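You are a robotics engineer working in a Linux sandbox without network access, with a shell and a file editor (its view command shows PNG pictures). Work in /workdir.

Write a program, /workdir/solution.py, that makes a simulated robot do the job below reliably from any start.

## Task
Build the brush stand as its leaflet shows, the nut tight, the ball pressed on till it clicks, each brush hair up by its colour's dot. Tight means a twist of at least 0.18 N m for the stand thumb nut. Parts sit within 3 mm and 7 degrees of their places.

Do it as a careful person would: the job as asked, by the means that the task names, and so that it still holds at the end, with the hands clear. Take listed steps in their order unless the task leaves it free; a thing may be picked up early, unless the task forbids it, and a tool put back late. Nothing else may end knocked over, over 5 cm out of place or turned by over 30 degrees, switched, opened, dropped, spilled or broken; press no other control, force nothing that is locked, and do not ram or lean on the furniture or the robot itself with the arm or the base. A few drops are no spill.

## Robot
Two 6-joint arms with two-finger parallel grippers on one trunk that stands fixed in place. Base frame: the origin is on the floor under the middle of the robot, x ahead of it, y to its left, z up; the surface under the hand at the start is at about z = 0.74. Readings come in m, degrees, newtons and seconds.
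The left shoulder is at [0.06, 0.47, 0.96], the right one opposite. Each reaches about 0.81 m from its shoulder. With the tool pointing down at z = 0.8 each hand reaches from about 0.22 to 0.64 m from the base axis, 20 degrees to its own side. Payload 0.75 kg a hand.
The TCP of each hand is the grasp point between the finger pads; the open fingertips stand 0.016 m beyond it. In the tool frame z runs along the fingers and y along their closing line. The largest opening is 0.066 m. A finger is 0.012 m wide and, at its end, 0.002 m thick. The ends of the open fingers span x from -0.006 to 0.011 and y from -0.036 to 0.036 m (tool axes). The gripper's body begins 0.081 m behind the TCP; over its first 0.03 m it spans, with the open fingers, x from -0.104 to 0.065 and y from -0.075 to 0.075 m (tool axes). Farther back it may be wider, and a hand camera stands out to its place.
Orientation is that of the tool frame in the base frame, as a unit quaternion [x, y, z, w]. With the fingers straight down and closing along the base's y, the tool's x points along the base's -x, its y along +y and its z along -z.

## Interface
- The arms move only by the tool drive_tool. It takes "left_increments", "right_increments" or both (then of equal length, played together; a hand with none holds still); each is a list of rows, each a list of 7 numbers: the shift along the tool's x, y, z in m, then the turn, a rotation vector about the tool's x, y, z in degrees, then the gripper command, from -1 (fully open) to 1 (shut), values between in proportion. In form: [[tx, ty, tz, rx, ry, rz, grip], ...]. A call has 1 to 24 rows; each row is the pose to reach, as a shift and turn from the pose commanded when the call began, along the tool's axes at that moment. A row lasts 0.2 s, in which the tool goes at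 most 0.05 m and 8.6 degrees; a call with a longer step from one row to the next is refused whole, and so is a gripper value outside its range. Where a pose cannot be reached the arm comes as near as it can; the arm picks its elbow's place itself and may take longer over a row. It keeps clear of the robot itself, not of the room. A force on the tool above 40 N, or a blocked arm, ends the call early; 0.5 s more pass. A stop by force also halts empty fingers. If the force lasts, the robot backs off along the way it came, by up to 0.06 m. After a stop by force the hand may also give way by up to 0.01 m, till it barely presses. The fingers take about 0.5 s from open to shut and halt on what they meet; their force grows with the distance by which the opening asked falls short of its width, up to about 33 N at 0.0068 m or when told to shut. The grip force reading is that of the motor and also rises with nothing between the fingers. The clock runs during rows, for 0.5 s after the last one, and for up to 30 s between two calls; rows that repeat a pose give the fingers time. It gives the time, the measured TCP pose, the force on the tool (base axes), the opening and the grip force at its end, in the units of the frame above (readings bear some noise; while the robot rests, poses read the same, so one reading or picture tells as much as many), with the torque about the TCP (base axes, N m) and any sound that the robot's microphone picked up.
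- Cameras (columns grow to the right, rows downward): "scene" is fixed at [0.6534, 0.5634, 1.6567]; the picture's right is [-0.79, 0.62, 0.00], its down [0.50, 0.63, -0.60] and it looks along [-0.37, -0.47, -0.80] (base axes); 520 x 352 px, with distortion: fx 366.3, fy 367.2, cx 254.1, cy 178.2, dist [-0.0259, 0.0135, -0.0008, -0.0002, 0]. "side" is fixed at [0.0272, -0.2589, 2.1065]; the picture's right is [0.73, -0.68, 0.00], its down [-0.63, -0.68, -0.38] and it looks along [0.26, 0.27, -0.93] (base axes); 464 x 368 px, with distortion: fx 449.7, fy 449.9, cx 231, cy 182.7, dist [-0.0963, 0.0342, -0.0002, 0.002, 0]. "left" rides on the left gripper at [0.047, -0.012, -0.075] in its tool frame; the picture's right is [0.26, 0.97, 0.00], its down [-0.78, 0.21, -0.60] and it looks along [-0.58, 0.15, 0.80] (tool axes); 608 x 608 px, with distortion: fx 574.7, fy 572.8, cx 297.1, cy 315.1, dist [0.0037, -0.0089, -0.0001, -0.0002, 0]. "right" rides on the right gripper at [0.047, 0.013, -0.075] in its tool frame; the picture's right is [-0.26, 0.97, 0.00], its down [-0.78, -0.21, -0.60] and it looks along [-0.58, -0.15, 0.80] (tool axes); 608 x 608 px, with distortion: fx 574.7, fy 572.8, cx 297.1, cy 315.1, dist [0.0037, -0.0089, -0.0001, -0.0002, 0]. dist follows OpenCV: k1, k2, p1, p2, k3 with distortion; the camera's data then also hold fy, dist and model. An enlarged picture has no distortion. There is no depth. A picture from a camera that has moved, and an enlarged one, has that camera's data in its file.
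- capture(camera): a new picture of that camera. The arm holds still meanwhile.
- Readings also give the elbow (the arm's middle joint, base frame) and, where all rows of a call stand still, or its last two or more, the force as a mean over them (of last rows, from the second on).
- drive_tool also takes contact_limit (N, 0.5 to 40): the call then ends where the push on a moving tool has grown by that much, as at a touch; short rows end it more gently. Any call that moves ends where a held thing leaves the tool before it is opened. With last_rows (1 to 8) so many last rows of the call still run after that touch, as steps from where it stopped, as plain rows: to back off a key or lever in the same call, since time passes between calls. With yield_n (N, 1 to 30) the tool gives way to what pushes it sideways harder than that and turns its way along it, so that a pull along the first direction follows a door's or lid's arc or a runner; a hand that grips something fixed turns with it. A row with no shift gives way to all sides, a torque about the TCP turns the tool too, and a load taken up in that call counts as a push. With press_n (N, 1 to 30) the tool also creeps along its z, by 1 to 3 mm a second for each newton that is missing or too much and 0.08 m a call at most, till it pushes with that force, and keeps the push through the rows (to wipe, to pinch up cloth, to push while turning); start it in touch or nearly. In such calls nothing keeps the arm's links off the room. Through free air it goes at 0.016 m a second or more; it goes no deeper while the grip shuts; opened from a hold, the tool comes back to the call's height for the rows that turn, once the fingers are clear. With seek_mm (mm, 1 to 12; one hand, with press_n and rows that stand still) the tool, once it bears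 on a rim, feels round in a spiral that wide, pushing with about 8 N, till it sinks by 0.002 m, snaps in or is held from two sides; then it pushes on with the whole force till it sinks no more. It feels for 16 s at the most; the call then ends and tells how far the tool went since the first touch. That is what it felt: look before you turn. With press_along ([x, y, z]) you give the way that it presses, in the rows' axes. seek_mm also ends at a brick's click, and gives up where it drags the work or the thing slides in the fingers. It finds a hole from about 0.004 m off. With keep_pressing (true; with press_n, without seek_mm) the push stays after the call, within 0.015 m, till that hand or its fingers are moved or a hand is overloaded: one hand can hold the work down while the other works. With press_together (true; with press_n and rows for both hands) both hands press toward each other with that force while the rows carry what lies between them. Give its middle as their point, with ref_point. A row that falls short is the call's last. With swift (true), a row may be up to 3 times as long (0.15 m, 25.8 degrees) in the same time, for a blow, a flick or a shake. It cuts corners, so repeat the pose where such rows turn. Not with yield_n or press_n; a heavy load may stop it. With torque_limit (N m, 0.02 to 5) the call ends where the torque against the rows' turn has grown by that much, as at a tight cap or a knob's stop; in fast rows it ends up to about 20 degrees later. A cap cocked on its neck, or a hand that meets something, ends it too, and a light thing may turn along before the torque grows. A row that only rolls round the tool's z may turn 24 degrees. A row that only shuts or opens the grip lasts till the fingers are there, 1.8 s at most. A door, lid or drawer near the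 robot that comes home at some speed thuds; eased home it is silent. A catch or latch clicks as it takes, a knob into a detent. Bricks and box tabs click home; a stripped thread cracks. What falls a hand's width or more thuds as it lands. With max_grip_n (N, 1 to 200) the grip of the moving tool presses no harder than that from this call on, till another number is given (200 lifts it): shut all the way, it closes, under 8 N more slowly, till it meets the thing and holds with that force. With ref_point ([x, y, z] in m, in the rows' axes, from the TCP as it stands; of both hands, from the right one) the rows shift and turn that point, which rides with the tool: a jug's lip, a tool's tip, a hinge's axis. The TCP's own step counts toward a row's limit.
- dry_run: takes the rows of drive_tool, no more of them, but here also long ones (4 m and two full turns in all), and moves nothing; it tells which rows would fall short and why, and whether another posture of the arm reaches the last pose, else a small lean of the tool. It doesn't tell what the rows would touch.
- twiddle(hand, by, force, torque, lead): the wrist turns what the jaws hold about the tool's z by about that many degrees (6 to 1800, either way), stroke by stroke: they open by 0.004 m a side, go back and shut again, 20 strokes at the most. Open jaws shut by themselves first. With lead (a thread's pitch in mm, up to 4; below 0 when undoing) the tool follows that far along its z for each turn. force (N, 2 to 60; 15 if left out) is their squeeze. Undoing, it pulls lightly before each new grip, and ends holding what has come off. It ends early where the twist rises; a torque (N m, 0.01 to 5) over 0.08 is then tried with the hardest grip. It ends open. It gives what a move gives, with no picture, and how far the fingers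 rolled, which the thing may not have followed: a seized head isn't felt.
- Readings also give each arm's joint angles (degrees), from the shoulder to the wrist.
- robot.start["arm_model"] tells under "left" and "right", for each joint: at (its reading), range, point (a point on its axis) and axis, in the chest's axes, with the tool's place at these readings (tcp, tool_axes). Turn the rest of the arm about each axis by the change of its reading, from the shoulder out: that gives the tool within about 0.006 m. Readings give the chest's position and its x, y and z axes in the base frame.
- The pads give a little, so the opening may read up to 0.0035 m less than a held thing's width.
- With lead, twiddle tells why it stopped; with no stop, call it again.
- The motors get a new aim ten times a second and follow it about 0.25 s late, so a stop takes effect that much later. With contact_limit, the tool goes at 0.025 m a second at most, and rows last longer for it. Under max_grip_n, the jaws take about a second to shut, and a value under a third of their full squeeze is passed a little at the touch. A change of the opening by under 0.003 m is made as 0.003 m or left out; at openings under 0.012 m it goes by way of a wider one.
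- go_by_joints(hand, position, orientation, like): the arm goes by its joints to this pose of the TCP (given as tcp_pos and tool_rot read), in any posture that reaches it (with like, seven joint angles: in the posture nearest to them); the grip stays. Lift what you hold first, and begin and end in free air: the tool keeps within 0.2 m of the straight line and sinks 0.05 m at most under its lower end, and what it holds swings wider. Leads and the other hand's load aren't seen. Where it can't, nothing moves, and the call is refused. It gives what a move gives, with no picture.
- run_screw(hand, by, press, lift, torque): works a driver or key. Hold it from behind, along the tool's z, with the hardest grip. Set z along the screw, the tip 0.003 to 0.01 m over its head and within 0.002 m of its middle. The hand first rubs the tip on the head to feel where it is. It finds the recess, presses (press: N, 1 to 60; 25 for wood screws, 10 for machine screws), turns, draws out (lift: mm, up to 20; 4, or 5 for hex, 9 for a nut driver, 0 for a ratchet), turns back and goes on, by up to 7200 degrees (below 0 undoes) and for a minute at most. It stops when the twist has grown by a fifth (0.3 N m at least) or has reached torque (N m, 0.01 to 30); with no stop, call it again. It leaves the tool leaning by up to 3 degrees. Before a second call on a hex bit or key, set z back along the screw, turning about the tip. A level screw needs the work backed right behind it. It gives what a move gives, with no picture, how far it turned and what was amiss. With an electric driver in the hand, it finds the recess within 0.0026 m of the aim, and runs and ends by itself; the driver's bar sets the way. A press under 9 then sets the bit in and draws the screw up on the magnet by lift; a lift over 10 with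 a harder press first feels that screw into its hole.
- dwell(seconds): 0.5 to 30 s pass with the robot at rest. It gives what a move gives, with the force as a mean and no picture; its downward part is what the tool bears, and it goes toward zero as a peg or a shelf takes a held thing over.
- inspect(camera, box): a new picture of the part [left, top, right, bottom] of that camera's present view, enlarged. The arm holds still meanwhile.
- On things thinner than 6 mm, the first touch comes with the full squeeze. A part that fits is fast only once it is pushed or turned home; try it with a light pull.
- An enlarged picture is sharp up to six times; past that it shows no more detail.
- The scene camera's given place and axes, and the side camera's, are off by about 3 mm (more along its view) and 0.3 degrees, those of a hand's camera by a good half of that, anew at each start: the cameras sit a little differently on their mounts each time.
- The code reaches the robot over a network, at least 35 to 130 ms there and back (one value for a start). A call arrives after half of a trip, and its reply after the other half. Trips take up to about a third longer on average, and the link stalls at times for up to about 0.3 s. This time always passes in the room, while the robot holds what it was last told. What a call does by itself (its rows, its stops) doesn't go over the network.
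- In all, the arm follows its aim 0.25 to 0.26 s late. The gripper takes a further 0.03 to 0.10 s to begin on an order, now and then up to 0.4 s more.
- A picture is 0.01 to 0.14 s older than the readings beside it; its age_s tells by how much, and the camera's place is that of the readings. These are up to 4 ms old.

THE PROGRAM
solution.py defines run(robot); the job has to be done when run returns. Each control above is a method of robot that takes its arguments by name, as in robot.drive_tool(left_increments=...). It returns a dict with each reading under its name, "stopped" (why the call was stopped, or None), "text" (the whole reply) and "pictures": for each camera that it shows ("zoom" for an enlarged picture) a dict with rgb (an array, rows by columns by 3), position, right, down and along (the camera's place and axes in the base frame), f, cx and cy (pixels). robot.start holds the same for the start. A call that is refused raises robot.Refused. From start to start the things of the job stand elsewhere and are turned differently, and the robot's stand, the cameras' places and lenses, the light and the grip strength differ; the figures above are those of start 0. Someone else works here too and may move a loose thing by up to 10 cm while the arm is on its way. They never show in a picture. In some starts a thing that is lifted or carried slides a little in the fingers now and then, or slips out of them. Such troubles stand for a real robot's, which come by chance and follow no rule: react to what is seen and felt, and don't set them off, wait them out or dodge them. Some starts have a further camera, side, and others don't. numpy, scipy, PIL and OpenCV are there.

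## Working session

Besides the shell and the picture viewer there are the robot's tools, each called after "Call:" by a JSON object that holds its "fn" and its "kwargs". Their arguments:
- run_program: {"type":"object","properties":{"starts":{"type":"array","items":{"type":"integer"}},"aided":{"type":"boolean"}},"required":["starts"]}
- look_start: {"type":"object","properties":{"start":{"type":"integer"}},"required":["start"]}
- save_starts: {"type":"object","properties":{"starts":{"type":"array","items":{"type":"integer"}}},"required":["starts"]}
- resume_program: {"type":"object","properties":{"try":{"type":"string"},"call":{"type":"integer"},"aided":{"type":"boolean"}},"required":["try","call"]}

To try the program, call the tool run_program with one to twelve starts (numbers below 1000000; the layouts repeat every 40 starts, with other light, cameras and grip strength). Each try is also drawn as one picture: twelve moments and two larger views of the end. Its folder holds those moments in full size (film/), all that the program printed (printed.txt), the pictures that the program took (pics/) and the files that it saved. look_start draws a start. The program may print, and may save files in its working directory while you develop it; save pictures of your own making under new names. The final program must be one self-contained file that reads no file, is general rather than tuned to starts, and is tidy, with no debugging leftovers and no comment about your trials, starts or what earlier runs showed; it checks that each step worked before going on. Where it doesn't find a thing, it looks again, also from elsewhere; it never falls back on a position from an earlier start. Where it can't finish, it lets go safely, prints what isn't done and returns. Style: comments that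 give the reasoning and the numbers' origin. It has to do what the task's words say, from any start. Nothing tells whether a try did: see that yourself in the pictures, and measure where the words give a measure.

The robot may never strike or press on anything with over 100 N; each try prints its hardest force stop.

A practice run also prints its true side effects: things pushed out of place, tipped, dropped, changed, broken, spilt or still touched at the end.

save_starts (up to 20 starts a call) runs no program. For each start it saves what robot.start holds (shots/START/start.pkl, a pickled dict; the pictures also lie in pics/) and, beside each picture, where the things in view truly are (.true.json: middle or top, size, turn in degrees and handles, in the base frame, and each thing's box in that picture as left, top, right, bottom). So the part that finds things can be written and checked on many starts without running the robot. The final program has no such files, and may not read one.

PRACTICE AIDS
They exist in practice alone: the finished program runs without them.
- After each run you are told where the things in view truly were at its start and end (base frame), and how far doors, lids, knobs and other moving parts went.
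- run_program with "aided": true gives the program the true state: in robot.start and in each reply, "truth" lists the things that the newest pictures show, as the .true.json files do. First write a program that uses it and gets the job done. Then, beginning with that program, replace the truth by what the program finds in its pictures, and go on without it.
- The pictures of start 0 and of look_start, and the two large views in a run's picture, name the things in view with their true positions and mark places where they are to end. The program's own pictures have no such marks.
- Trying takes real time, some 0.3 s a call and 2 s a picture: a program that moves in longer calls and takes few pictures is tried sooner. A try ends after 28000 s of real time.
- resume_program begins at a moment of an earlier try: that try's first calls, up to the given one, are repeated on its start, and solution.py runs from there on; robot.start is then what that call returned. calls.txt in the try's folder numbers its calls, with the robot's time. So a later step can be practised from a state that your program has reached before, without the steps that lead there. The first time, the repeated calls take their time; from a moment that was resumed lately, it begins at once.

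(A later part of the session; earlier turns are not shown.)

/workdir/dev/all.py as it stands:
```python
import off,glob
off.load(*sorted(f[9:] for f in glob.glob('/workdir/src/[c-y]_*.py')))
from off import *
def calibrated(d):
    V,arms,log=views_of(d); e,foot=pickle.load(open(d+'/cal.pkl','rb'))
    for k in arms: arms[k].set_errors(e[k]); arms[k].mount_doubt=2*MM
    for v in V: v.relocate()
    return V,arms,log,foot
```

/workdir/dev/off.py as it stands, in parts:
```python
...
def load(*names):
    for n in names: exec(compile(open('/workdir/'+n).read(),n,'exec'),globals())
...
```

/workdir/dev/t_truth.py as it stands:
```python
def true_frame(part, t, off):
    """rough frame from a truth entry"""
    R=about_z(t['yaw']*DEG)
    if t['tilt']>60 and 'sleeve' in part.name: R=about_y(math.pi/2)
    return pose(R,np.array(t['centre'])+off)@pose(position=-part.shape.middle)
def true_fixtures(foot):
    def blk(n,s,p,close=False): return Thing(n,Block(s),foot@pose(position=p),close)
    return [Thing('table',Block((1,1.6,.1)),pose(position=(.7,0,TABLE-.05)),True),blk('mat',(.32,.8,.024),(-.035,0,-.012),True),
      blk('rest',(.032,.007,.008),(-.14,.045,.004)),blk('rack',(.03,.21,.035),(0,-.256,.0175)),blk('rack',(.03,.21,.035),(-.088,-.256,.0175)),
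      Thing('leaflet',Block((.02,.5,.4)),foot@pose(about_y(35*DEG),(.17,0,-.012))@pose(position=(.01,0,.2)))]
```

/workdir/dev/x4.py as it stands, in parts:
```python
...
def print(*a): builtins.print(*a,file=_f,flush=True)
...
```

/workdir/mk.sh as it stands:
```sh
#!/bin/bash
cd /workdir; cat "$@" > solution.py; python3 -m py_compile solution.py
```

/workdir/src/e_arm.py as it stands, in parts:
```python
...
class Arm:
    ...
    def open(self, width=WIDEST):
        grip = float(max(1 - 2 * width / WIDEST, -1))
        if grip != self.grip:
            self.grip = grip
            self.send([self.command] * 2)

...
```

View /tmp/e4.png

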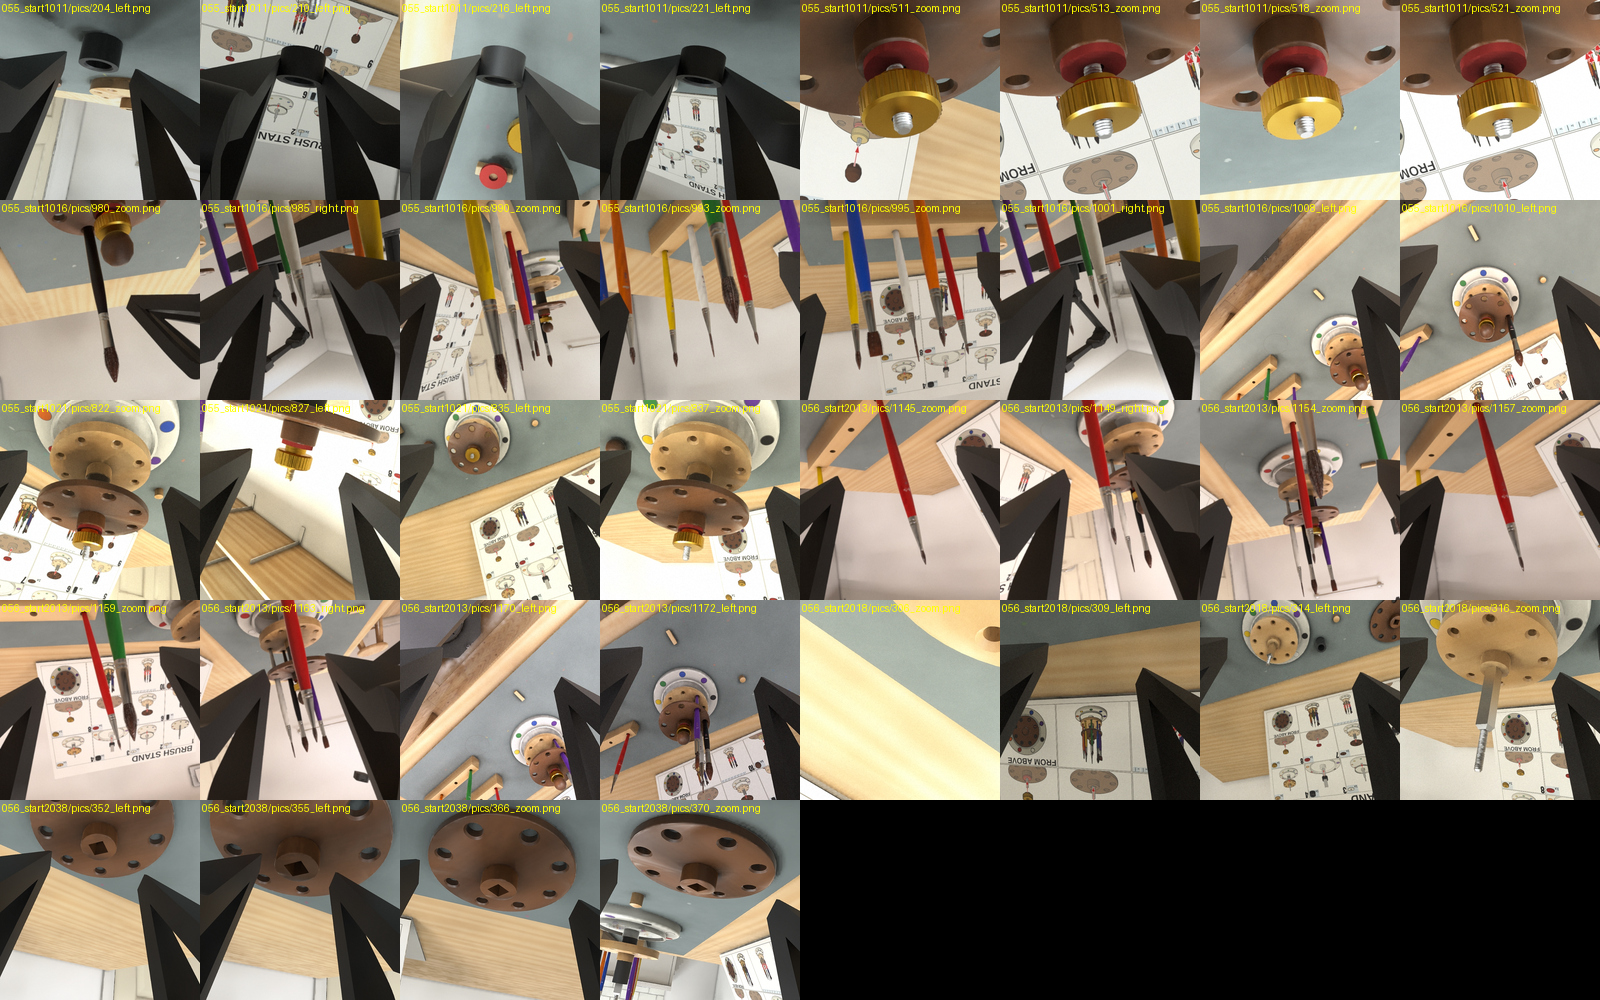

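```bash
cd /workdir && cat dev/full.py | head -150
```

```text
def main(robot):
    job=Job(robot); job.build(); say('UNDONE',job.undone()); print(len(job.undone()),'undone')
```

```bash
cd /workdir && cat src/f_kit.py; ls shots | head -3; f=$(ls shots/*/pics/*scene.true.json | head -1); head -c 1500 $f
```

```text
# ---------------------------------------------------------------------------
# The kit. Sizes are in mm, measured in enlarged pictures from several sides.
# ---------------------------------------------------------------------------

TABLE = 0.740
TABLE_EDGE = 0.18
MAT = TABLE + 12 * MM
TIGHT = 0.18
ROD_TOP = 146 * MM
POST_SHOULDER = 115 * MM
HOLE_RING = 40 * MM
# The sockets' floor is 3 mm above the underside of their disc, which sits at 44 mm.
SOCKET_FLOOR = 47 * MM
# A rack's holes narrow this far above the board. A brush put back may rest on that step, leaning by up to 8 degrees.
RACK_STEP = 7 * MM
BOARD_SIDES = (0.32, 0.80)
BOARD_GREY = np.array([128.0, 135.0, 133.0])
# The leaflet is an A3 tent card whose face leans back by 35 degrees.
LEAFLET_SIDES = (0.297, 0.42)
LEAFLET_LEAN = 35 * DEG

# The dots, anticlockwise from above as on the leaflet.
COLOURS = ("white", "black", "purple", "blue", "green", "yellow", "orange", "red")
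# A paint is: hue and its spread (degrees), least and most saturation, least and most value.
PAINTS = {
    "white": (0, 180, 0.0, 0.14, 0.64, 2.0),
    "black": (0, 180, 0.0, 0.50, 0.0, 0.35),
    "purple": (270, 22, 0.35, 1.0, 0.15, 2.0),
    "blue": (222, 22, 0.40, 1.0, 0.15, 2.0),
    "green": (125, 30, 0.35, 1.0, 0.15, 2.0),
    "yellow": (52, 11, 0.58, 1.0, 0.35, 2.0),
    "orange": (26, 12, 0.66, 1.0, 0.45, 2.0),
    "red": (0, 12, 0.50, 1.0, 0.28, 2.0),
    "brown": (22, 11, 0.22, 0.64, 0.12, 0.62),
    "brass": (45, 14, 0.45, 1.0, 0.20, 2.0),
    "wood": (48, 26, 0.16, 0.60, 0.45, 2.0),
    "grey": (0, 180, 0.0, 0.16, 0.3, 2.0),
}


class Part(Thing):
    """A loose part.

    width is its diameter where it is gripped, and floor the height in it down
    to which the fingertips go. slants are the angles between the fingers and
    its axis at which it can be fitted, best first. rests are the leans of its
    axis at which it comes to rest. drop is how far above its seat it is let go.
    A reversible part fits either way up, and a keyed one has a square hole.
    """

    def __init__(self, name, shape, paint, width, floor, slants, rests=(0,), drop=0, reversible=False, keyed=False):
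        super().__init__(name, shape, paint=paint)
        self.width, self.floor, self.drop = width * MM, floor * MM, drop * MM
        self.slants, self.rests = slants, np.array(rests) * DEG
        self.reversible, self.keyed = reversible, keyed
        self.coat = shape.skin
        self.seat = None
        self.guesses, self.last_seen = [], None
        self.taken = self.fitted = False
        self.doubtful = True

    def either_way(self):
        """Its pose and, if it is reversible, the same with the other end taken as its top."""
        return [self.frame] + [self.frame @ self.shape.turned_over] * self.reversible


def foot_shape():
    # The white dot is a mere outline and the rim is rounded, so neither gives a clear edge.
    dots = station_circles(65 * MM, 14.2 * MM, 6.9 * MM, 24)[1:]
    post = [line(a, b, 24) for a, b in zip(square(5 * MM, 14 * MM), square(5 * MM, POST_SHOULDER))]
    return Turned([(0, 0), (76, 0), (76, 14), (4.9, 14), (4.9, 115), (2.9, 118), (2.9, 145), (2, 146), (0, 146)],
                  dots + post, slice(5, None))


def hubbed(rim, height, marks=()):
    """A dish or disc round the hub that they all have, with its square hole."""
    profile = [(5, 0), *rim, (12.5, rim[-1][1]), (12.5, height), (5, height)]
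    return Turned(profile, square_edges(5.25 * MM, height * MM) + list(marks), slice(1, -1))


def tube(outer, inner, height):
    return Turned([(inner, 0), (outer, 0), (outer, height), (inner, height)])


def ball_shape():
    """It is turned in six bands, and can rest on each; its hole is in the flat one."""
    marks = [circle(0 * Z, 7 * MM, 30), circle(0 * Z, 4.3 * MM, 20), circle(1.2 * MM * Z, 3.2 * MM, 20)]
    shape = Turned([(0, 9), (3.2, 9), (3.2, 1.2), (4.3, 0), (7, 0), (10.5, 4), (12, 10), (10.5, 16), (6.5, 20.5), (0, 22)],
                   marks, smooth=True)
    shape.middle = 10 * MM * Z
    return shape


def brush_shape(ferrule):
    """All handles swell alike over their length, which ends where the ferrule begins."""
    handle = [(radius, share * ferrule) for radius, share in
              ((2.2, 0.003), (3.25, 0.25), (4.4, 0.5), (4.8, 0.62), (5.0, 0.76), (4.85, 0.86), (4.45, 0.93), (3.8, 1))]
    ends = [circle(0 * Z, 1.9 * MM, 14), circle(ferrule * MM * Z, 3.8 * MM, 20)]
    return Turned([(0, 0), *handle, (3.7, 175), (0, 190)], ends, slice(0, 9), rims=False)


def furniture():
    """The table, and the robot's own deck."""
    return [Thing("table", Slab((1.0, 1.6, 0.1)), pose(position=(TABLE_EDGE + 0.5, 0, TABLE - 0.05)), close=True),
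            Thing("deck", Block((0.35, 1.25, 0.05)), pose(position=(-0.01, 0, 0.808)))]


def robot_margins():
    """The deck and the arms' plinths with the 25 mm by which the robot keeps clear of them."""
    plinth = Turned([(0, 0), (90, 0), (90, 160), (0, 160)])
    return [Thing("deck's margin", Block((0.4, 1.3, 0.1)), pose(position=(-0.01, 0, 0.808))),
            *(Thing("plinth", plinth, pose(position=(0.06, y, 0.83))) for y in (0.47, -0.47))]


def board_fixtures(board):
    """The board, given the middle of its top, and what is fixed on it."""
    blocks = [("far rack", (30, 210, 35), (30, -255)), ("near rack", (30, 210, 35), (-60, -255)),
              ("washer's rest", (32, 7, 8), (-110, 45)), ("peg", (14, 14, 12), (45, 135))]
    things = [Thing(name, Block(np.array(sides) * MM), board @ pose(position=np.r_[place, sides[2] / 2] * MM), paint="wood")
              for name, sides, place in blocks]
    return things + [Thing("board", Slab((*BOARD_SIDES, 0.04)), shifted(board, -0.02 * Z), close=True)]


def rack_hole_shape():
    return Turned([(4.5, 34), (6, 34), (6, 35), (4.5, 35)], [circle(35 * MM * Z, 3.8 * MM, 40)], slice(0))


def rack_holes(board):
    return apply(board, [(x * MM, (-255 + 55 * k) * MM, 0) for x in (30, -60) for k in (-1.5, -0.5, 0.5, 1.5)])


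def in_rack(part, frame):
    return part.slender and frame[2, 2] > 0.98 and frame[2, 3] < MAT + 20 * MM


def stack_parts():
    """What goes on the post, in the leaflet's order, each seated on the one before."""
    nut = Turned([(3.35, 0.65), (4, 0), (7.5, 0), (7.5, 4), (12, 4), (13, 5), (13, 13), (12, 14), (3.35, 14)])
    parts = [
        Part("drip dish", hubbed([(54, 0), (56, 8), (53.5, 8), (51, 3)], 16),
             "white", 25, 5.5, (50, 55, 45), keyed=True),
        Part("short sleeve", tube(11.5, 7.55, 14), "black", 23, 3, (48, 55, 42), (0, 90, 35), reversible=True),
        Part("socket disc", hubbed([(50, 0), (50, 11)], 23, station_circles(HOLE_RING, 11 * MM, 5.15 * MM)),
             "wood", 25, 13.5, (32, 25, 40, 50), keyed=True),
        Part("long sleeve", tube(11.5, 7.55, 34), "black", 23, 16, (25, 15, 35, 45, 55), (0, 90, 35), reversible=True),
        Part("guide disc", hubbed([(50, 0), (50, 5.2), (49.3, 6)], 18, station_circles(HOLE_RING, 6 * MM, 5.7 * MM)),
             "brown", 25, 8.5, (25, 15, 35, 45, 55), keyed=True),
        Part("washer", tube(11, 3.5, 3), "red", 22, -1, (10, 18, 26, 35), drop=2.2, reversible=True),
        Part("thumb nut", nut, "brass", 26, 2, (18, 26, 35, 45), (0, 42, 90, 180), drop=5.6),
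        Part("ball", ball_shape(), "brown", 24, 3, (10, 18, 26, 35, 45), (0, 49, 76, 104, 132, 167), drop=2),
    ]
    height = 14 * MM
    for part in parts:
        part.seat = pose(position=height * Z)
        height += part.shape.height
    # The ball does not reach the nut, for its hole is only 9 mm deep.
    parts[-1].seat = pose(position=(ROD_TOP - 9 * MM) * Z)
    return parts


def brush_parts():
    ferrules = dict(white=137, black=134.5, purple=142, blue=145.5, green=139.5, yellow=144, orange=148, red=151.5)
    brushes = [Part(f"{colour} brush", brush_shape(ferrules[colour]), colour, 10, 108, (45, 35, 55, 65, 78, 88),
                    (0, 89), drop=2) for colour in COLOURS]
    for index, brush in enumerate(brushes):
        brush.seat = pose(position=station(index, HOLE_RING, SOCKET_FLOOR))
        brush.coat = brush.coat[brush.coat[:, 2] < (ferrules[COLOURS[index]] + 1) * MM]
    return brushes


0
1
10
{"time_s": 0.0, "things": [{"name": "brush stand foot", "centre": [0.472, 0.039, 0.825], "size": [0.152, 0.152, 0.146], "yaw": -89.0, "tilt": 0, "foot_top_z": [0.752, 0.898], "box": [164, 190, 218, 244]}, {"name": "drip dish", "centre": [0.373, 0.189, 0.76], "size": [0.111, 0.111, 0.016], "yaw": 91.0, "tilt": 0, "foot_top_z": [0.752, 0.768], "box": [231, 218, 272, 256]}, {"name": "short sleeve", "centre": [0.62, 0.163, 0.752], "size": [0.023, 0.023, 0.014], "yaw": 92.0, "tilt": 90, "foot_top_z": [0.735, 0.768], "box": [163, 279, 173, 290]}, {"name": "socket disc", "centre": [0.31, 0.404, 0.763], "size": [0.098, 0.098, 0.023], "yaw": -130.0, "tilt": 0, "foot_top_z": [0.752, 0.775], "box": [302, 263, 343, 303]}, {"name": "long sleeve", "centre": [0.587, 0.251, 0.769], "size": [0.023, 0.023, 0.034], "yaw": -87.0, "tilt": 0, "foot_top_z": [0.752, 0.786], "box":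 [192, 294, 202, 308]}, {"name": "guide disc", "centre": [0.467, 0.333, 0.761], "size": [0.098, 0.098, 0.018], "yaw": 151.0, "tilt": 0, "foot_top_z": [0.752, 0.77], "box": [237, 279, 277, 321]}, {"name": "fibre washer", "centre": [0.331, 0.082, 0.761], "size": [0.022, 0.022, 0.003], "yaw": -89.0, "tilt": 0, "foot_top_z": [0.76, 0.763], "box": [237, 199, 244, 206]}, {"name": "red-handled brush", "centre": [0.477, -0.187, 0.847], "size": [0.01, 0.01, 0.19], "yaw": -89.0, "tilt": 179, "foot_top_z": [0.752, 0.942], "box": [135, 129, 151, 165]}, {"name": "orange-handled brush", "centre": [0.388, -0.247, 0.847], "size": [0.01, 0.
```

```bash
cd /workdir && cat mkd.sh; ls dev; grep -n "log.pkl\|truth" dev/*.py | grep -v "^dev/t_\|^dev/v" | head -20
```

```text
#!/bin/bash
cd /workdir; ./mk.sh src/[a-y]_*.py dev/t_log.py dev/t_truth.py dev/t_dbg.py "$@"
all.py
an.py
b1.py
b2.py
b3.py
ballh.py
br1.py
c1.py
c2.py
cal1.py
cal2.py
cal3.py
cal4.py
cal5.py
cases.py
d1.py
d2.py
dims.py
drop.py
drop2.py
dry.py
dry2.py
ed.py
ex1.py
ex2.py
f1.py
f2.py
f3.py
f4.py
foot.py
fr1.py
fr2.py
fr3.py
full.py
g1.py
g2.py
j.py
k1.py
lay.pkl
lay.py
m1.py
mc.py
mc2.py
mc3.py
mem1.py
mem2.py
np1.py
nutset.py
off.py
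p1.py
res.py
rp.py
t1.py
t10.py
t11.py
t12.py
t13.py
t14.py
t2.py
t3.py
t4.py
t5.py
t6.py
t7.py
t8.py
t9.py
t_arm0.py
t_arm0b.py
t_dbg.py
t_foot.py
t_log.py
t_truth.py
tab.py
wt.py
x1.py
x2.py
x3.py
x4.py
x5.py
x6.py
x7.py
x_base.py
x_kin.py
dev/an.py:7:    log=pickle.load(open(d+'/log.pkl','rb'))
dev/an.py:15:            out.append(dict(pic=pic,cam=k['camera'],read=last,prev=prev,cmd=dict(cmd),truth=r.get('truth')))
dev/b1.py:3:T=log[0][2]['truth']; off=foot[:3,3]-T[0]['centre']; off[2]=0
dev/cal1.py:25:    S,log=shots(d); F=[t for t in log[0][2]['truth'] if 'foot' in t['name']][0]['centre']
dev/d1.py:7:    T={t['name']:t for l in log[:80] for t in l[2].get('truth') or ()}; o=foot[:3,3]-T['brush stand foot']['centre']; o[2]=0
dev/d2.py:4:    T={t['name']:t for l in log[:80] for t in l[2].get('truth') or ()}; o=foot[:3,3]-T['brush stand foot']['centre']; o[2]=0
dev/dims.py:19:        T=log[0][2]['truth']; off=foot[:3,3]-T[0]['centre']; off[2]=0
dev/drop.py:3:    spots=[np.array(t['centre'][:2]) for t in robot.start.get('truth') or () if 'sleeve' in t['name']]
dev/ex1.py:4:def truth_of(R,c,p):
dev/ex1.py:8:            for t in l[2].get('truth') or (): T[t['name']]=t
dev/ex1.py:25:        t,ft=truth_of(R,cs[-1],p); o=(job.foot.frame[:3,3]-ft['centre'])*(1,1,0) if ft else 0
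dev/ex2.py:1:"""replay measure and watch calls; errors against truth"""
dev/ex2.py:14:        t,ft=truth_of(R,n,p); o=(job.foot.frame[:3,3]-ft['centre'])*(1,1,0) if ft else 0
dev/f4.py:9:            for t in x.get('truth') or (): T.setdefault(t['name'],np.array(t['centre']))
dev/foot.py:6:        for t in R.S[c]['truth'] or ():
dev/fr1.py:5:    log=pickle.load(open(d+'/log.pkl','rb'))
dev/fr2.py:3:log=pickle.load(open(sys.argv[1]+'/log.pkl','rb'))
dev/fr3.py:5:    log=pickle.load(open(d+'/log.pkl','rb'))
dev/j.py:2:log=pickle.load(open('/workdir/runs/%s/log.pkl'%sys.argv[1],'rb'))
dev/lay.py:4:for f in sorted(glob.glob('/workdir/runs/0[4-9]*_start*/log.pkl')+glob.glob('/workdir/runs/03[3-9]_start*/log.pkl')):
```

```bash
cd /workdir && cat > dev/dev3.py <<'E'
import pickle,glob,numpy as np,math
C=("white","black","purple","blue","green","yellow","orange","red")
for f in sorted(glob.glob('/workdir/runs/05[234]_*/log.pkl')):
    log=pickle.load(open(f,'rb')); T={}
    for l in log:
        for t in (l[2].get('truth') or ()) if isinstance(l[2],dict) else (): T[t['name']]=t
    F=T['brush stand foot']; c=np.mean([T[n]['centre'][:2] for n in('brush stand foot','stand thumb nut','socket disc','guide disc')],0)
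    w=lambda a:(a+22.5)%45-22.5
    out=[]
    for k,n in enumerate(C):
        b=T[n+'-handled brush']; a=math.radians(F['yaw']+90+22.5+45*k)
        d=(np.array(b['centre'][:2])-c-0.04*np.array([math.cos(a),math.sin(a)]))*1000
        out.append('%.1f/%d'%(np.hypot(*d),180-b['tilt']))
    print(f.split('/')[3],'sock',w(T['socket disc']['yaw']-F['yaw']),'guide',w(T['guide disc']['yaw']-F['yaw']),' '.join(out))
E
./py dev/dev3.py
```

```text
052_start152 sock -1.0 guide 0.0 0.4/0 0.3/0 0.9/0 1.6/1 1.0/0 0.7/0 1.4/0 0.7/0
052_start153 sock -1.0 guide -1.0 0.5/0 1.2/0 1.8/0 1.8/0 1.6/1 3.2/2 0.8/0 3.1/1
052_start181 sock -1.0 guide 10.0 365.1/0 343.0/2 278.4/2 419.8/2 226.4/2 369.8/0 325.7/2 279.5/1
052_start185 sock -1.0 guide 0.0 0.4/0 1.0/0 1.4/0 0.3/0 0.9/0 0.3/0 1.0/0 1.3/0
052_start186 sock -1.0 guide 0.0 0.5/0 0.6/0 0.5/0 1.7/1 1.1/0 0.6/0 2.0/2 0.6/0
052_start188 sock -2.0 guide -2.0 0.5/0 0.6/0 3.1/1 2.8/0 1.8/1 1.5/1 1.1/0 0.6/0
052_start189 sock -1.0 guide 0.0 0.3/0 0.3/0 1.0/0 1.7/1 0.3/0 0.7/0 0.3/0 0.7/0
052_start190 sock -2.0 guide -2.0 2.9/1 1.1/0 1.4/0 2.2/2 0.4/1 1.1/0 1.4/0 3.5/1
053_start221 sock -3.0 guide -3.0 1.7/0 2.6/2 2.5/0 2.6/0 1.3/0 1.9/1 1.3/0 2.0/1
053_start234 sock -1.0 guide 1.0 0.7/0 0.6/0 0.0/0 0.4/0 0.7/0 1.9/1 0.0/0 0.4/0
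053_start235 sock 0.0 guide 1.0 0.8/0 0.6/0 0.9/0 0.2/0 0.8/0 0.6/0 2.8/2 0.8/0
053_start236 sock 1.0 guide 1.0 1.1/0 0.9/0 0.7/0 2.9/1 1.1/0 1.4/0 1.8/0 0.6/0
053_start237 sock 1.0 guide 2.0 1.5/0 3.4/1 1.5/0 3.4/1 0.6/0 3.1/1 0.6/0 1.1/0
053_start238 sock -1.0 guide 0.0 0.1/0 0.4/0 2.4/1 0.9/0 0.4/0 1.1/0 2.1/2 0.4/0
053_start239 sock 0.0 guide 1.0 0.4/0 1.3/0 2.5/1 0.3/0 0.7/0 1.2/0 0.4/0 1.0/0
053_start257 sock 0.0 guide 0.0 0.3/0 1.3/1 0.3/0 0.3/0 1.0/0 1.1/0 0.7/0 2.3/2
054_start245 sock -2.0 guide -2.0 1.0/0 1.4/0 2.0/0 1.4/0 1.6/0 0.4/0 1.0/0 0.7/2
054_start247 sock 0.0 guide 1.0 0.3/0 0.3/0 1.0/0 0.9/0 1.3/0 0.9/0 1.3/0 1.9/1
054_start252 sock -1.0 guide 0.0 0.3/0 1.2/0 1.0/0 1.0/0 2.6/2 1.1/0 1.9/2 1.7/2
054_start259 sock -1.0 guide 0.0 0.4/0 0.4/0 2.1/2 0.4/0 0.1/0 0.8/0 1.3/0 2.2/2
054_start264 sock -1.0 guide 1.0 1.0/0 1.1/0 0.3/0 0.7/0 1.9/1 0.3/0 1.9/2 3.1/2
054_start265 sock -2.0 guide -1.0 0.6/0 0.2/0 0.8/0 0.8/0 0.6/0 1.0/0 1.3/0 0.8/0
054_start269 sock -1.0 guide -1.0 1.2/0 3.2/2 0.7/0 0.4/0 2.4/1 0.9/1 1.0/0 0.4/0
054_start271 sock 1.0 guide 2.0 1.1/0 415.8/89 0.5/0 3.6/2 1.1/0 1.7/0 3.0/1 0.8/0
```

```bash
cd /workdir && cat > dev/dev4.py <<'E'
import pickle,glob,numpy as np,math,sys
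C=("white","black","purple","blue","green","yellow","orange","red")
for f in sorted(glob.glob('/workdir/runs/%s/log.pkl'%sys.argv[1])):
    log=pickle.load(open(f,'rb')); T={}; H={n:[] for n in C}
    for i,l in enumerate(log):
        tr=(l[2].get('truth') or ()) if isinstance(l[2],dict) else ()
        for t in tr: T[t['name']]=t
        if 'guide disc' not in T or abs(T['guide disc']['centre'][2]-0.861)>0.002: continue
        F=T['brush stand foot']; c=np.mean([T[n]['centre'][:2] for n in('brush stand foot','stand thumb nut','socket disc','guide disc')],0)
        for t in tr:
            n=t['name'].split('-')[0]
            if n in C:
                a=math.radians(F['yaw']+90+22.5+45*C.index(n))
                d=(np.array(t['centre'][:2])-c-0.04*np.array([math.cos(a),math.sin(a)]))*1000
                if np.hypot(*d)<8 and t['centre'][2]<0.90:
                    e=(round(float(np.hypot(*d)),1),180-t['tilt'],t['centre'][2])
                    if not H[n] or H[n][-1][1][1]!=e[1] or abs(H[n][-1][1][0]-e[0])>1: H[n].append((i,e))
    print(f.split('/')[3],' | '.join(n+' '+' '.join('%d:%.1f/%d'%(i,e[0],e[1]) for i,e in H[n]) for n in C if any(e[1] for i,e in H[n])))
E
./py dev/dev4.py '05[234]_*'; cat dev/rp.py; cat dev/t_dbg.py | head -120
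```

```text
052_start152 white 1219:1.0/1 1272:0.4/0 | black 1103:1.2/1 1106:0.3/0 | blue 1457:0.7/1 | green 1559:1.4/1 1562:0.9/0 | yellow 1612:1.0/1 1614:0.7/0
052_start153 white 1216:0.6/1 1218:0.5/0 | blue 1371:0.8/1 1421:1.8/0 | green 1471:0.5/1 1473:1.6/1 | yellow 1521:1.0/0 1523:3.2/2 | red 1318:0.6/0 1320:2.2/1
052_start181 
052_start185 black 1394:1.9/1 1396:1.0/0 | blue 1792:0.7/1 1795:0.3/0 | yellow 1966:1.0/1 1969:0.3/0 | red 1742:1.1/1 1744:1.3/0
052_start186 blue 1358:0.7/1 | yellow 1513:0.7/0 1515:0.7/1 1516:0.6/0 | orange 1406:1.1/0 1408:1.1/1 1429:2.0/2 | red 1309:0.7/1 1311:0.6/0
052_start188 purple 1328:1.1/0 1330:3.0/1 1438:3.1/2 1502:3.1/1 | blue 1502:1.5/0 1503:2.0/1 1505:2.8/0 | green 1607:2.1/0 1609:1.8/1 | yellow 1663:0.7/1
052_start189 black 1267:2.0/1 1269:0.3/0 | blue 1922:1.6/1 | green 2025:1.2/1 2027:0.3/0 | yellow 2074:1.3/1 2076:0.3/0 | orange 1976:1.1/1 1978:1.3/0
052_start190 white 1661:2.0/1 | black 1608:2.0/1 1610:1.1/0 | purple 1709:0.4/1 1711:1.6/0 | blue 1818:0.4/1 1820:2.2/2 | green 1919:0.9/1 | yellow 1970:0.7/1 1972:2.0/0 | orange 1867:2.5/1 1870:1.4/0 | red 1767:1.4/1 1769:2.6/1
053_start221 white 1225:3.1/1 1228:1.7/0 | black 1173:2.6/1 1195:3.3/2 | green 1481:1.7/1 1483:2.3/0 | yellow 1533:1.7/0 1534:1.9/1 | red 1325:1.9/0 1327:2.0/1
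053_start234 white 1195:0.5/1 1198:1.1/0 | purple 1247:1.1/0 1249:0.8/1 1250:1.0/0 | green 1485:1.8/1 1487:0.5/0 | yellow 1538:1.2/1 | orange 1437:0.5/1 1439:0.5/0
053_start235 white 1323:2.0/1 1370:0.6/1 1374:0.6/0 | black 1374:0.7/1 1376:0.9/0 | purple 1475:1.2/1 1477:0.3/0 | blue 1579:1.5/1 1582:0.2/0 | yellow 1627:1.4/1 1629:0.6/0 | orange 1524:1.5/1 1526:2.9/2
053_start236 white 1270:1.4/1 1272:0.1/0 | black 1218:1.5/1 1220:0.2/0 | purple 1324:1.7/1 1326:0.7/0 | blue 1449:1.2/1 1452:2.9/1 | green 1553:1.8/0 1555:1.8/1 1556:1.1/0 | yellow 1606:2.3/1 1608:1.6/0 | red 1401:1.6/1 1403:0.6/0
053_start237 black 1334:0.7/0 1337:2.9/2 1435:2.9/1 1436:2.9/2 1439:2.9/1 | purple 1439:1.7/1 1441:1.0/0 | blue 1544:2.0/1 1546:3.2/2 1595:3.2/1 1708:3.4/2 1709:3.4/1 | yellow 1709:1.1/0 1711:3.1/1 | orange 1595:2.0/1 1597:1.0/0 | red 1496:1.0/1 1546:1.0/0
053_start238 white 1202:1.1/1 1205:0.1/0 | black 1129:1.7/1 1131:0.4/0 | purple 1256:0.8/0 1258:1.8/1 | blue 1475:1.0/1 1477:0.9/0 | green 1577:1.7/1 1579:1.2/0 | yellow 1631:0.9/1 1633:1.1/0 | orange 1526:0.9/0 1528:2.1/2
053_start239 white 1315:0.9/1 1317:0.4/0 | black 1266:0.3/1 1268:1.1/0 | purple 1368:1.4/0 1370:2.5/1 | blue 1496:1.2/1 1499:0.3/0 | yellow 1656:2.0/1 1658:1.2/0 | orange 1545:1.4/1 1547:0.4/0 | red 1445:1.0/0 1447:2.7/1 1658:1.0/0
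053_start257 white 1118:1.3/1 1141:1.3/0 | black 1065:2.0/1 | yellow 1442:0.3/1 1444:1.1/0 | red 1238:1.1/1 1439:1.3/2
054_start245 black 1375:2.3/2 1377:1.4/0 | blue 1666:1.8/1 1669:0.4/1 1702:1.4/0 | red 1613:0.4/1 1615:0.7/2
054_start247 black 1261:1.6/1 1263:0.6/0 | green 1782:1.6/1 1784:0.3/1 1785:1.3/0 | red 1631:0.3/0 1633:1.9/1
054_start252 white 1629:1.3/0 1631:0.3/1 1632:0.3/0 | green 1943:1.7/0 1945:2.6/2 | orange 1892:1.3/0 1894:1.9/2 | red 1734:1.7/0 1736:2.4/2
054_start259 black 1205:0.7/0 1208:0.9/1 1227:0.4/0 | purple 1305:0.9/0 1307:2.1/2 | green 1584:1.1/0 1585:0.9/1 1587:0.1/0 | red 1359:0.1/0 1361:2.2/2
054_start264 black 1236:1.0/1 1238:1.1/0 | purple 1346:1.9/1 1348:1.3/0 | green 1566:1.0/0 1568:1.9/1 | orange 1503:0.7/0 1505:1.9/2 | red 1403:0.3/0 1405:3.1/2
054_start265 white 1449:2.4/1 1452:0.9/0 | black 1333:1.1/1 1335:0.2/0 | blue 1759:0.8/0 1760:2.2/0 1762:1.8/1 1763:0.8/0 | green 1894:1.5/1 1897:0.6/0 | red 1708:1.8/1 1710:0.6/1 1713:0.8/0
054_start269 white 1593:1.2/1 1596:1.0/0 | black 1399:1.4/1 1401:2.6/1 1402:1.3/1 1404:3.2/2 1405:1.3/1 1406:2.6/1 1434:2.6/2 1435:3.2/1 1436:1.3/1 1437:3.2/2 1459:1.3/0 1460:2.6/1 1464:3.2/2 1465:2.6/1 1467:4.0/3 1861:3.2/2 | purple 1647:0.7/0 1649:3.2/2 1859:2.4/1 1920:0.7/0 | blue 1756:2.2/1 1758:1.4/0 | green 1862:0.7/0 1864:2.4/1 | yellow 1918:1.0/1 | orange 1809:0.3/1 1811:2.0/0
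054_start271 white 1398:1.1/1 1400:1.1/0 | blue 1553:2.1/1 1555:3.6/2 | yellow 1738:3.0/1 1740:1.7/0 | orange 1605:0.5/0 1607:3.0/1
"""offline replay: R=Replay('033_start54'); job,args=R.at('find',170); R.view(call)"""
from all import *
import off
exec('def state'+open('/workdir/dev/t_dbg.py').read().split('def state')[1].split('def restore')[0],off.__dict__); set_state=off.set_state
class Replay:
    def __init__(s,run):
        S,s.log=shots('/workdir/runs/'+run); s.S={x['call']:x for x in S}; s.job=Job(Fake(s.log))
        s.notes=[l[1] for l in s.log if l[0]=='note' and 'state' in l[1]]
    def view(s,c):
        x=s.S[c]; A=s.job.arms[x['cam']=='right']; keep=dict(A.__dict__); A.read(x['read']); v=View(dict(x['pic'],rgb=rgb(x)),A); A.__dict__.update(keep); v.call=c; v.truth=x['truth']; return v
    def load(s,k):
        set_state(s.job,k['state']); N={p.name:p for p in s.job.parts}; N.update({a.side:a for a in s.job.arms})
        return s.job,[[s.view(c) for c in a] if isinstance(a,list) else N.get(a) for a in k['args']]
    def at(s,name,n): return s.load([k for k in s.notes if k['name']==name and k['state']['n']<=n][-1])
    def views(s,a,b): return [s.view(c) for c in s.S if a<=c<=b]
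_N=[0]
def show(v,shape,fr,text='',others=()):
    im=v.rgb.copy()
    for c in cv2.findContours(v.free,1,1)[0]: cv2.polylines(im,[c],True,(0,160,255),1)
    if shape is not None and fr is not None:
        P,px,n=v.outline(shape,fr,others)
        if len(px):
            o,c=edge_offsets(v,px,n,2)
            for u,oo,cc in zip(px,o,c): cv2.circle(im,(int(u[0]*16),int(u[1]*16)),28,(0,255,0) if cc>0 and abs(oo)<1 else (255,0,255),-1,cv2.LINE_AA,4)
    text='%d %s'%(v.call,text)
    cv2.putText(im,text,(8,30),0,1,(0,0,0),5);cv2.putText(im,text,(8,30),0,1,(255,255,0),2)
    cv2.imwrite('dbg_%04d_%s.jpg'%(v.call,text.split()[1]),cv2.resize(im,(608,608))[...,::-1],[1,80])
def state(job):
    return dict(n=Log.n,foot=job.foot.frame,job={k:getattr(job,k) for k in('board','tight','clicked','foot_doubtful')},fix=[(t.name,t.shape.half*2,t.frame,t.close,t.paint) for t in job.fixtures if t.name!='plinth'],
        parts=[dict(frame=p.frame,fitted=p.fitted,close=p.close,doubtful=p.doubtful,taken=p.taken) for p in job.parts],
        arms=[dict({k:getattr(a,k) for k in('errors','mount','mount_doubt','gains','grip','in_hand','command','aim','trend','command_known','heard_snap','joints','reported','opening')},load=a.load and job.parts.index(a.load)) for a in job.arms])
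def set_state(job,st):
    job.foot.frame=st['foot']; job.fixtures=[Thing(n,(Slab if n in('table','board') else Block)(s),f,c,p) for n,s,f,c,p in st['fix'] if n!='deck']+furniture()[1:]; job.__dict__.update(st['job'])
    for p,s in zip(job.parts,st['parts']): p.__dict__.update(s)
    for a,s in zip(job.arms,st['arms']):
        a.__dict__.update(s); a.set_errors(a.errors); a.load=None if s['load'] is None else job.parts[s['load']]
def restore(robot,run,n):
    """the job as it was on entering the first traced method at call n of that run"""
    log=pickle.load(open('/workdir/runs/%s/log.pkl'%run,'rb'))
    robot.start=dict(robot.start,**{k:log[0][2][k] for k in('chest position','arm_model')}); 
    robot.start['pictures']={c:dict(p,rgb=np.zeros((608,608,3),np.uint8)) for c,p in log[0][2]['pictures'].items()}
    robot.log[0]=('start',{},robot.strip(robot.start))
    job=Job(robot); set_state(job,[l[1]['state'] for l in log if l[0]=='note' and l[1].get('state',{}).get('n')==n][0]); return job
_F=[]; _fit=Fit.__init__
def _f(s,shape,guess,views,doubt,others=(),**k): _fit(s,shape,guess,views,doubt,others,**k); s.args=(shape,views,others); _F.append(s)
Fit.__init__=_f
_view=View.__init__
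def _v(s,p,a): _view(s,p,a); s.call=Log.n
View.__init__=_v
_T={}
def vs_truth(job,p,frame):
    for l in job.robot.log[-12:]:
        for t in l[2].get('truth') or (): _T[t['name']]=t
    t=[t for k,t in _T.items() if p.name.replace(' brush','-handled') in k]; f=_T.get('brush stand foot')
    if frame is None: return 'None'
    own='lean %.0f'%(between(frame[:3,2],Z)/DEG)+(' yaw %.1f'%(wrap(heading(frame[:,0]),90*DEG)/DEG) if p.keyed else '')
    if not t or not f: return own+' at %s'%((apply(frame,p.shape.middle)-job.foot.frame[:3,3])*1e3).round().astype(int).tolist()
    o=(job.foot.frame[:3,3]-f['centre'])*(1,1,0)
    return 'err %s %s/T%s'%(((apply(frame,p.shape.middle)-o-t[0]['centre'])*1e3).round(1).tolist(),own,t[0]['tilt'])+(',%.0f'%wrap(t[0]['yaw'],90) if p.keyed else '')
def trace(cls,name,after=None,note=True):
    old=getattr(cls,name)
    def new(s,*a,**k):
        if note: s.robot.note(name=name,args=[getattr(x,'name',None) or getattr(getattr(x,'part',None),'name',None) or getattr(x,'side',None) or ([v.call for v in x] if isinstance(x,list) and isinstance(x[0],View) else None) for x in a],state=state(s))
        _F.clear(); t=time.process_time(); n=Log.n; before=[x.in_hand for x in getattr(s,'arms',())]
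        try: r=old(s,*a,**k)
        except (Trouble,ValueError,cv2.error) as e:
            if not isinstance(e,Trouble) and not hasattr(e,'told'):
                import traceback; say('EXCEPTION',traceback.format_exc()[-600:])
            if not hasattr(e,'told'):
                e.told=1; say('TROUBLE in',name,':',e,[round(f.support,2) for f in _F[-3:]])
                if _F and name in('measure','watch','stand_shift'):
                    f=max(_F,key=lambda f:f.hits); [show(v,f.args[0],f.frame,'BAD '+name,f.args[2]) for v in f.args[1]]
            raise
        if after: after(s,r,*a,**k,cpu=time.process_time()-t,n=Log.n-n,before=before)
        return r
    setattr(cls,name,new)
def _the(frame): return [f for f in _F if np.allclose(f.frame[:3,:3],frame[:3,:3],atol=1e-9)][-1]
def _m(s,r,part,views,*a,**k):
    f=_the(part.frame); say('  measure %.2f/%d'%(f.support,f.count),vs_truth(s,part,f.frame),'h %.1f'%((f.frame-s.place_of(part))[2,3]*1e3)); [show(v,part.shape,f.frame,'measure %.2f'%f.support,f.args[2]) for v in views[-1-(views[0].arm is not views[-1].arm):]]
def _w(s,r,arm,views,before,**k):
    f=_the(arm.load.frame); d=difference(arm.in_hand,before[s.arms.index(arm)])
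    say('  watch %.2f/%d'%(f.support,f.count),'SLID' if f is not _F[0] else '',(d[:3]*1e3).round(1),(d[3:]/DEG).round(1),vs_truth(s,arm.load,f.frame)); [show(v,arm.load.shape,f.frame,'watch %.2f'%f.support,f.args[2]) for v in views]
def _s(s,r,view,**k): f=_F[-1]; say('  stand %.2f/%d'%(f.support,f.count),(r*1e3).round(1))
def _c(s,r,part,cpu,n,**k):
    if n: f=_F[-1] if not r else _the(part.frame); say(' confirm',part.name,r,'%.2f'%f.support,vs_truth(s,part,f.frame),'cpu %.0f'%cpu); [show(v,part.shape,f.frame,'confirm',f.args[2]) for v in f.args[1]]
def _p(s,r,part,cpu,**k):
    if r is None: return say('NO PLAN',part.name,'cpu %.0f'%cpu)
    if len(r)==1: return say('PLAN LAST RESORT',part.name,r[0].arm.side,'askew %.2f strain %.1f crowd %.1f cpu %.0f'%(r[0].hold[2,1],r[0].strain,r[0].crowding,cpu))
    a,b=r; say('PLAN',part.name,a.arm.side,'slant',a.grip.slant,'shallow'*a.grip.shallow,'floor %.0f'%(a.grip.floor*1e3)*bool(a.grip.floor!=part.floor),'strain %.1f %.1f crowd %.1f %.1f'%(a.strain,b.strain,a.crowding,b.crowding),'' if norm((b.frame-s.place_of(part))[:2,3])<.005 else 'HALT %s lean %.0f'%(b.frame[:2,3].round(3),between(b.frame[:3,2],Z)/DEG),'cpu %.0f'%cpu)
def _find(s,r,parts,views,*a,cpu,**k): say('FIND cpu %.0f'%cpu,'missing',[p.name for p in parts if p.frame is None],[(p.name,vs_truth(s,p,p.frame)) for p in parts if len(parts)==1])
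trace(Job,'measure',_m); trace(Job,'watch',_w); trace(Job,'stand_shift',_s); trace(Job,'confirm',_c); trace(Job,'plan',_p); trace(Job,'find',_find)
trace(Job,'pick',lambda s,r,st,**k: say('  picked %.1f'%(st.arm.opening*1e3),[l[2][st.arm.side+'_finger_force'] for l in s.robot.log[-1:]]))
trace(Job,'lower',lambda s,r,arm,h,n,**k: say('  lower',r,n,'calls','%.1f'%(((arm.tool@arm.in_hand)[2,3]-h)*1e3),(difference(arm.tool@arm.in_hand,s.place_of(arm.load))[:2]*1e3).round(1)))
trace(Job,'stroke',lambda s,r,*a,**k: say('  stroke %.2f'%r),False)
trace(Arm,'home_in',lambda s,r,g,t,n,**k: say('  home_in',n//2,(difference(g,s.tool@s.in_hand)[:3]*1e3).round(1)),False)
trace(Arm,'wiggle',lambda s,r,*a,**k: say('  wiggle'),False)
trace(Arm,'travel',None,False)
trace(Job,'locate_stand',lambda s,r,**k: say(' locate_stand %.2f'%_F[-1].support,s.foot.frame[:2,3]*1e3))
trace(Job,'survey',lambda s,r,**k: say('survey',s.foot.frame[:2,3]*1e3))
trace(Job,'locate_stand',lambda s,r,**k: say('holes',[vs_truth(s,p,p.frame) for p in(s.sockets,s.guide)],'%.1f'%(heading(s.foot.frame[:,0])/DEG)))
for _n in('fit','tighten','true_up','press_ball','recover','take_stock','review'): trace(Job,_n,lambda s,r,*a,_n=_n,**k: say('DONE',_n,*[p.name for p in a[:1]]))
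for _n in('place','approach','locate','hover','let_go','post_watcher','stance_at','put_down'): trace(Job,_n)
trace(Job,'hole_shift',lambda s,r,*a,**k: say('  hole %.2f'%_F[-1].support,(r*1e3).round(1)))
```

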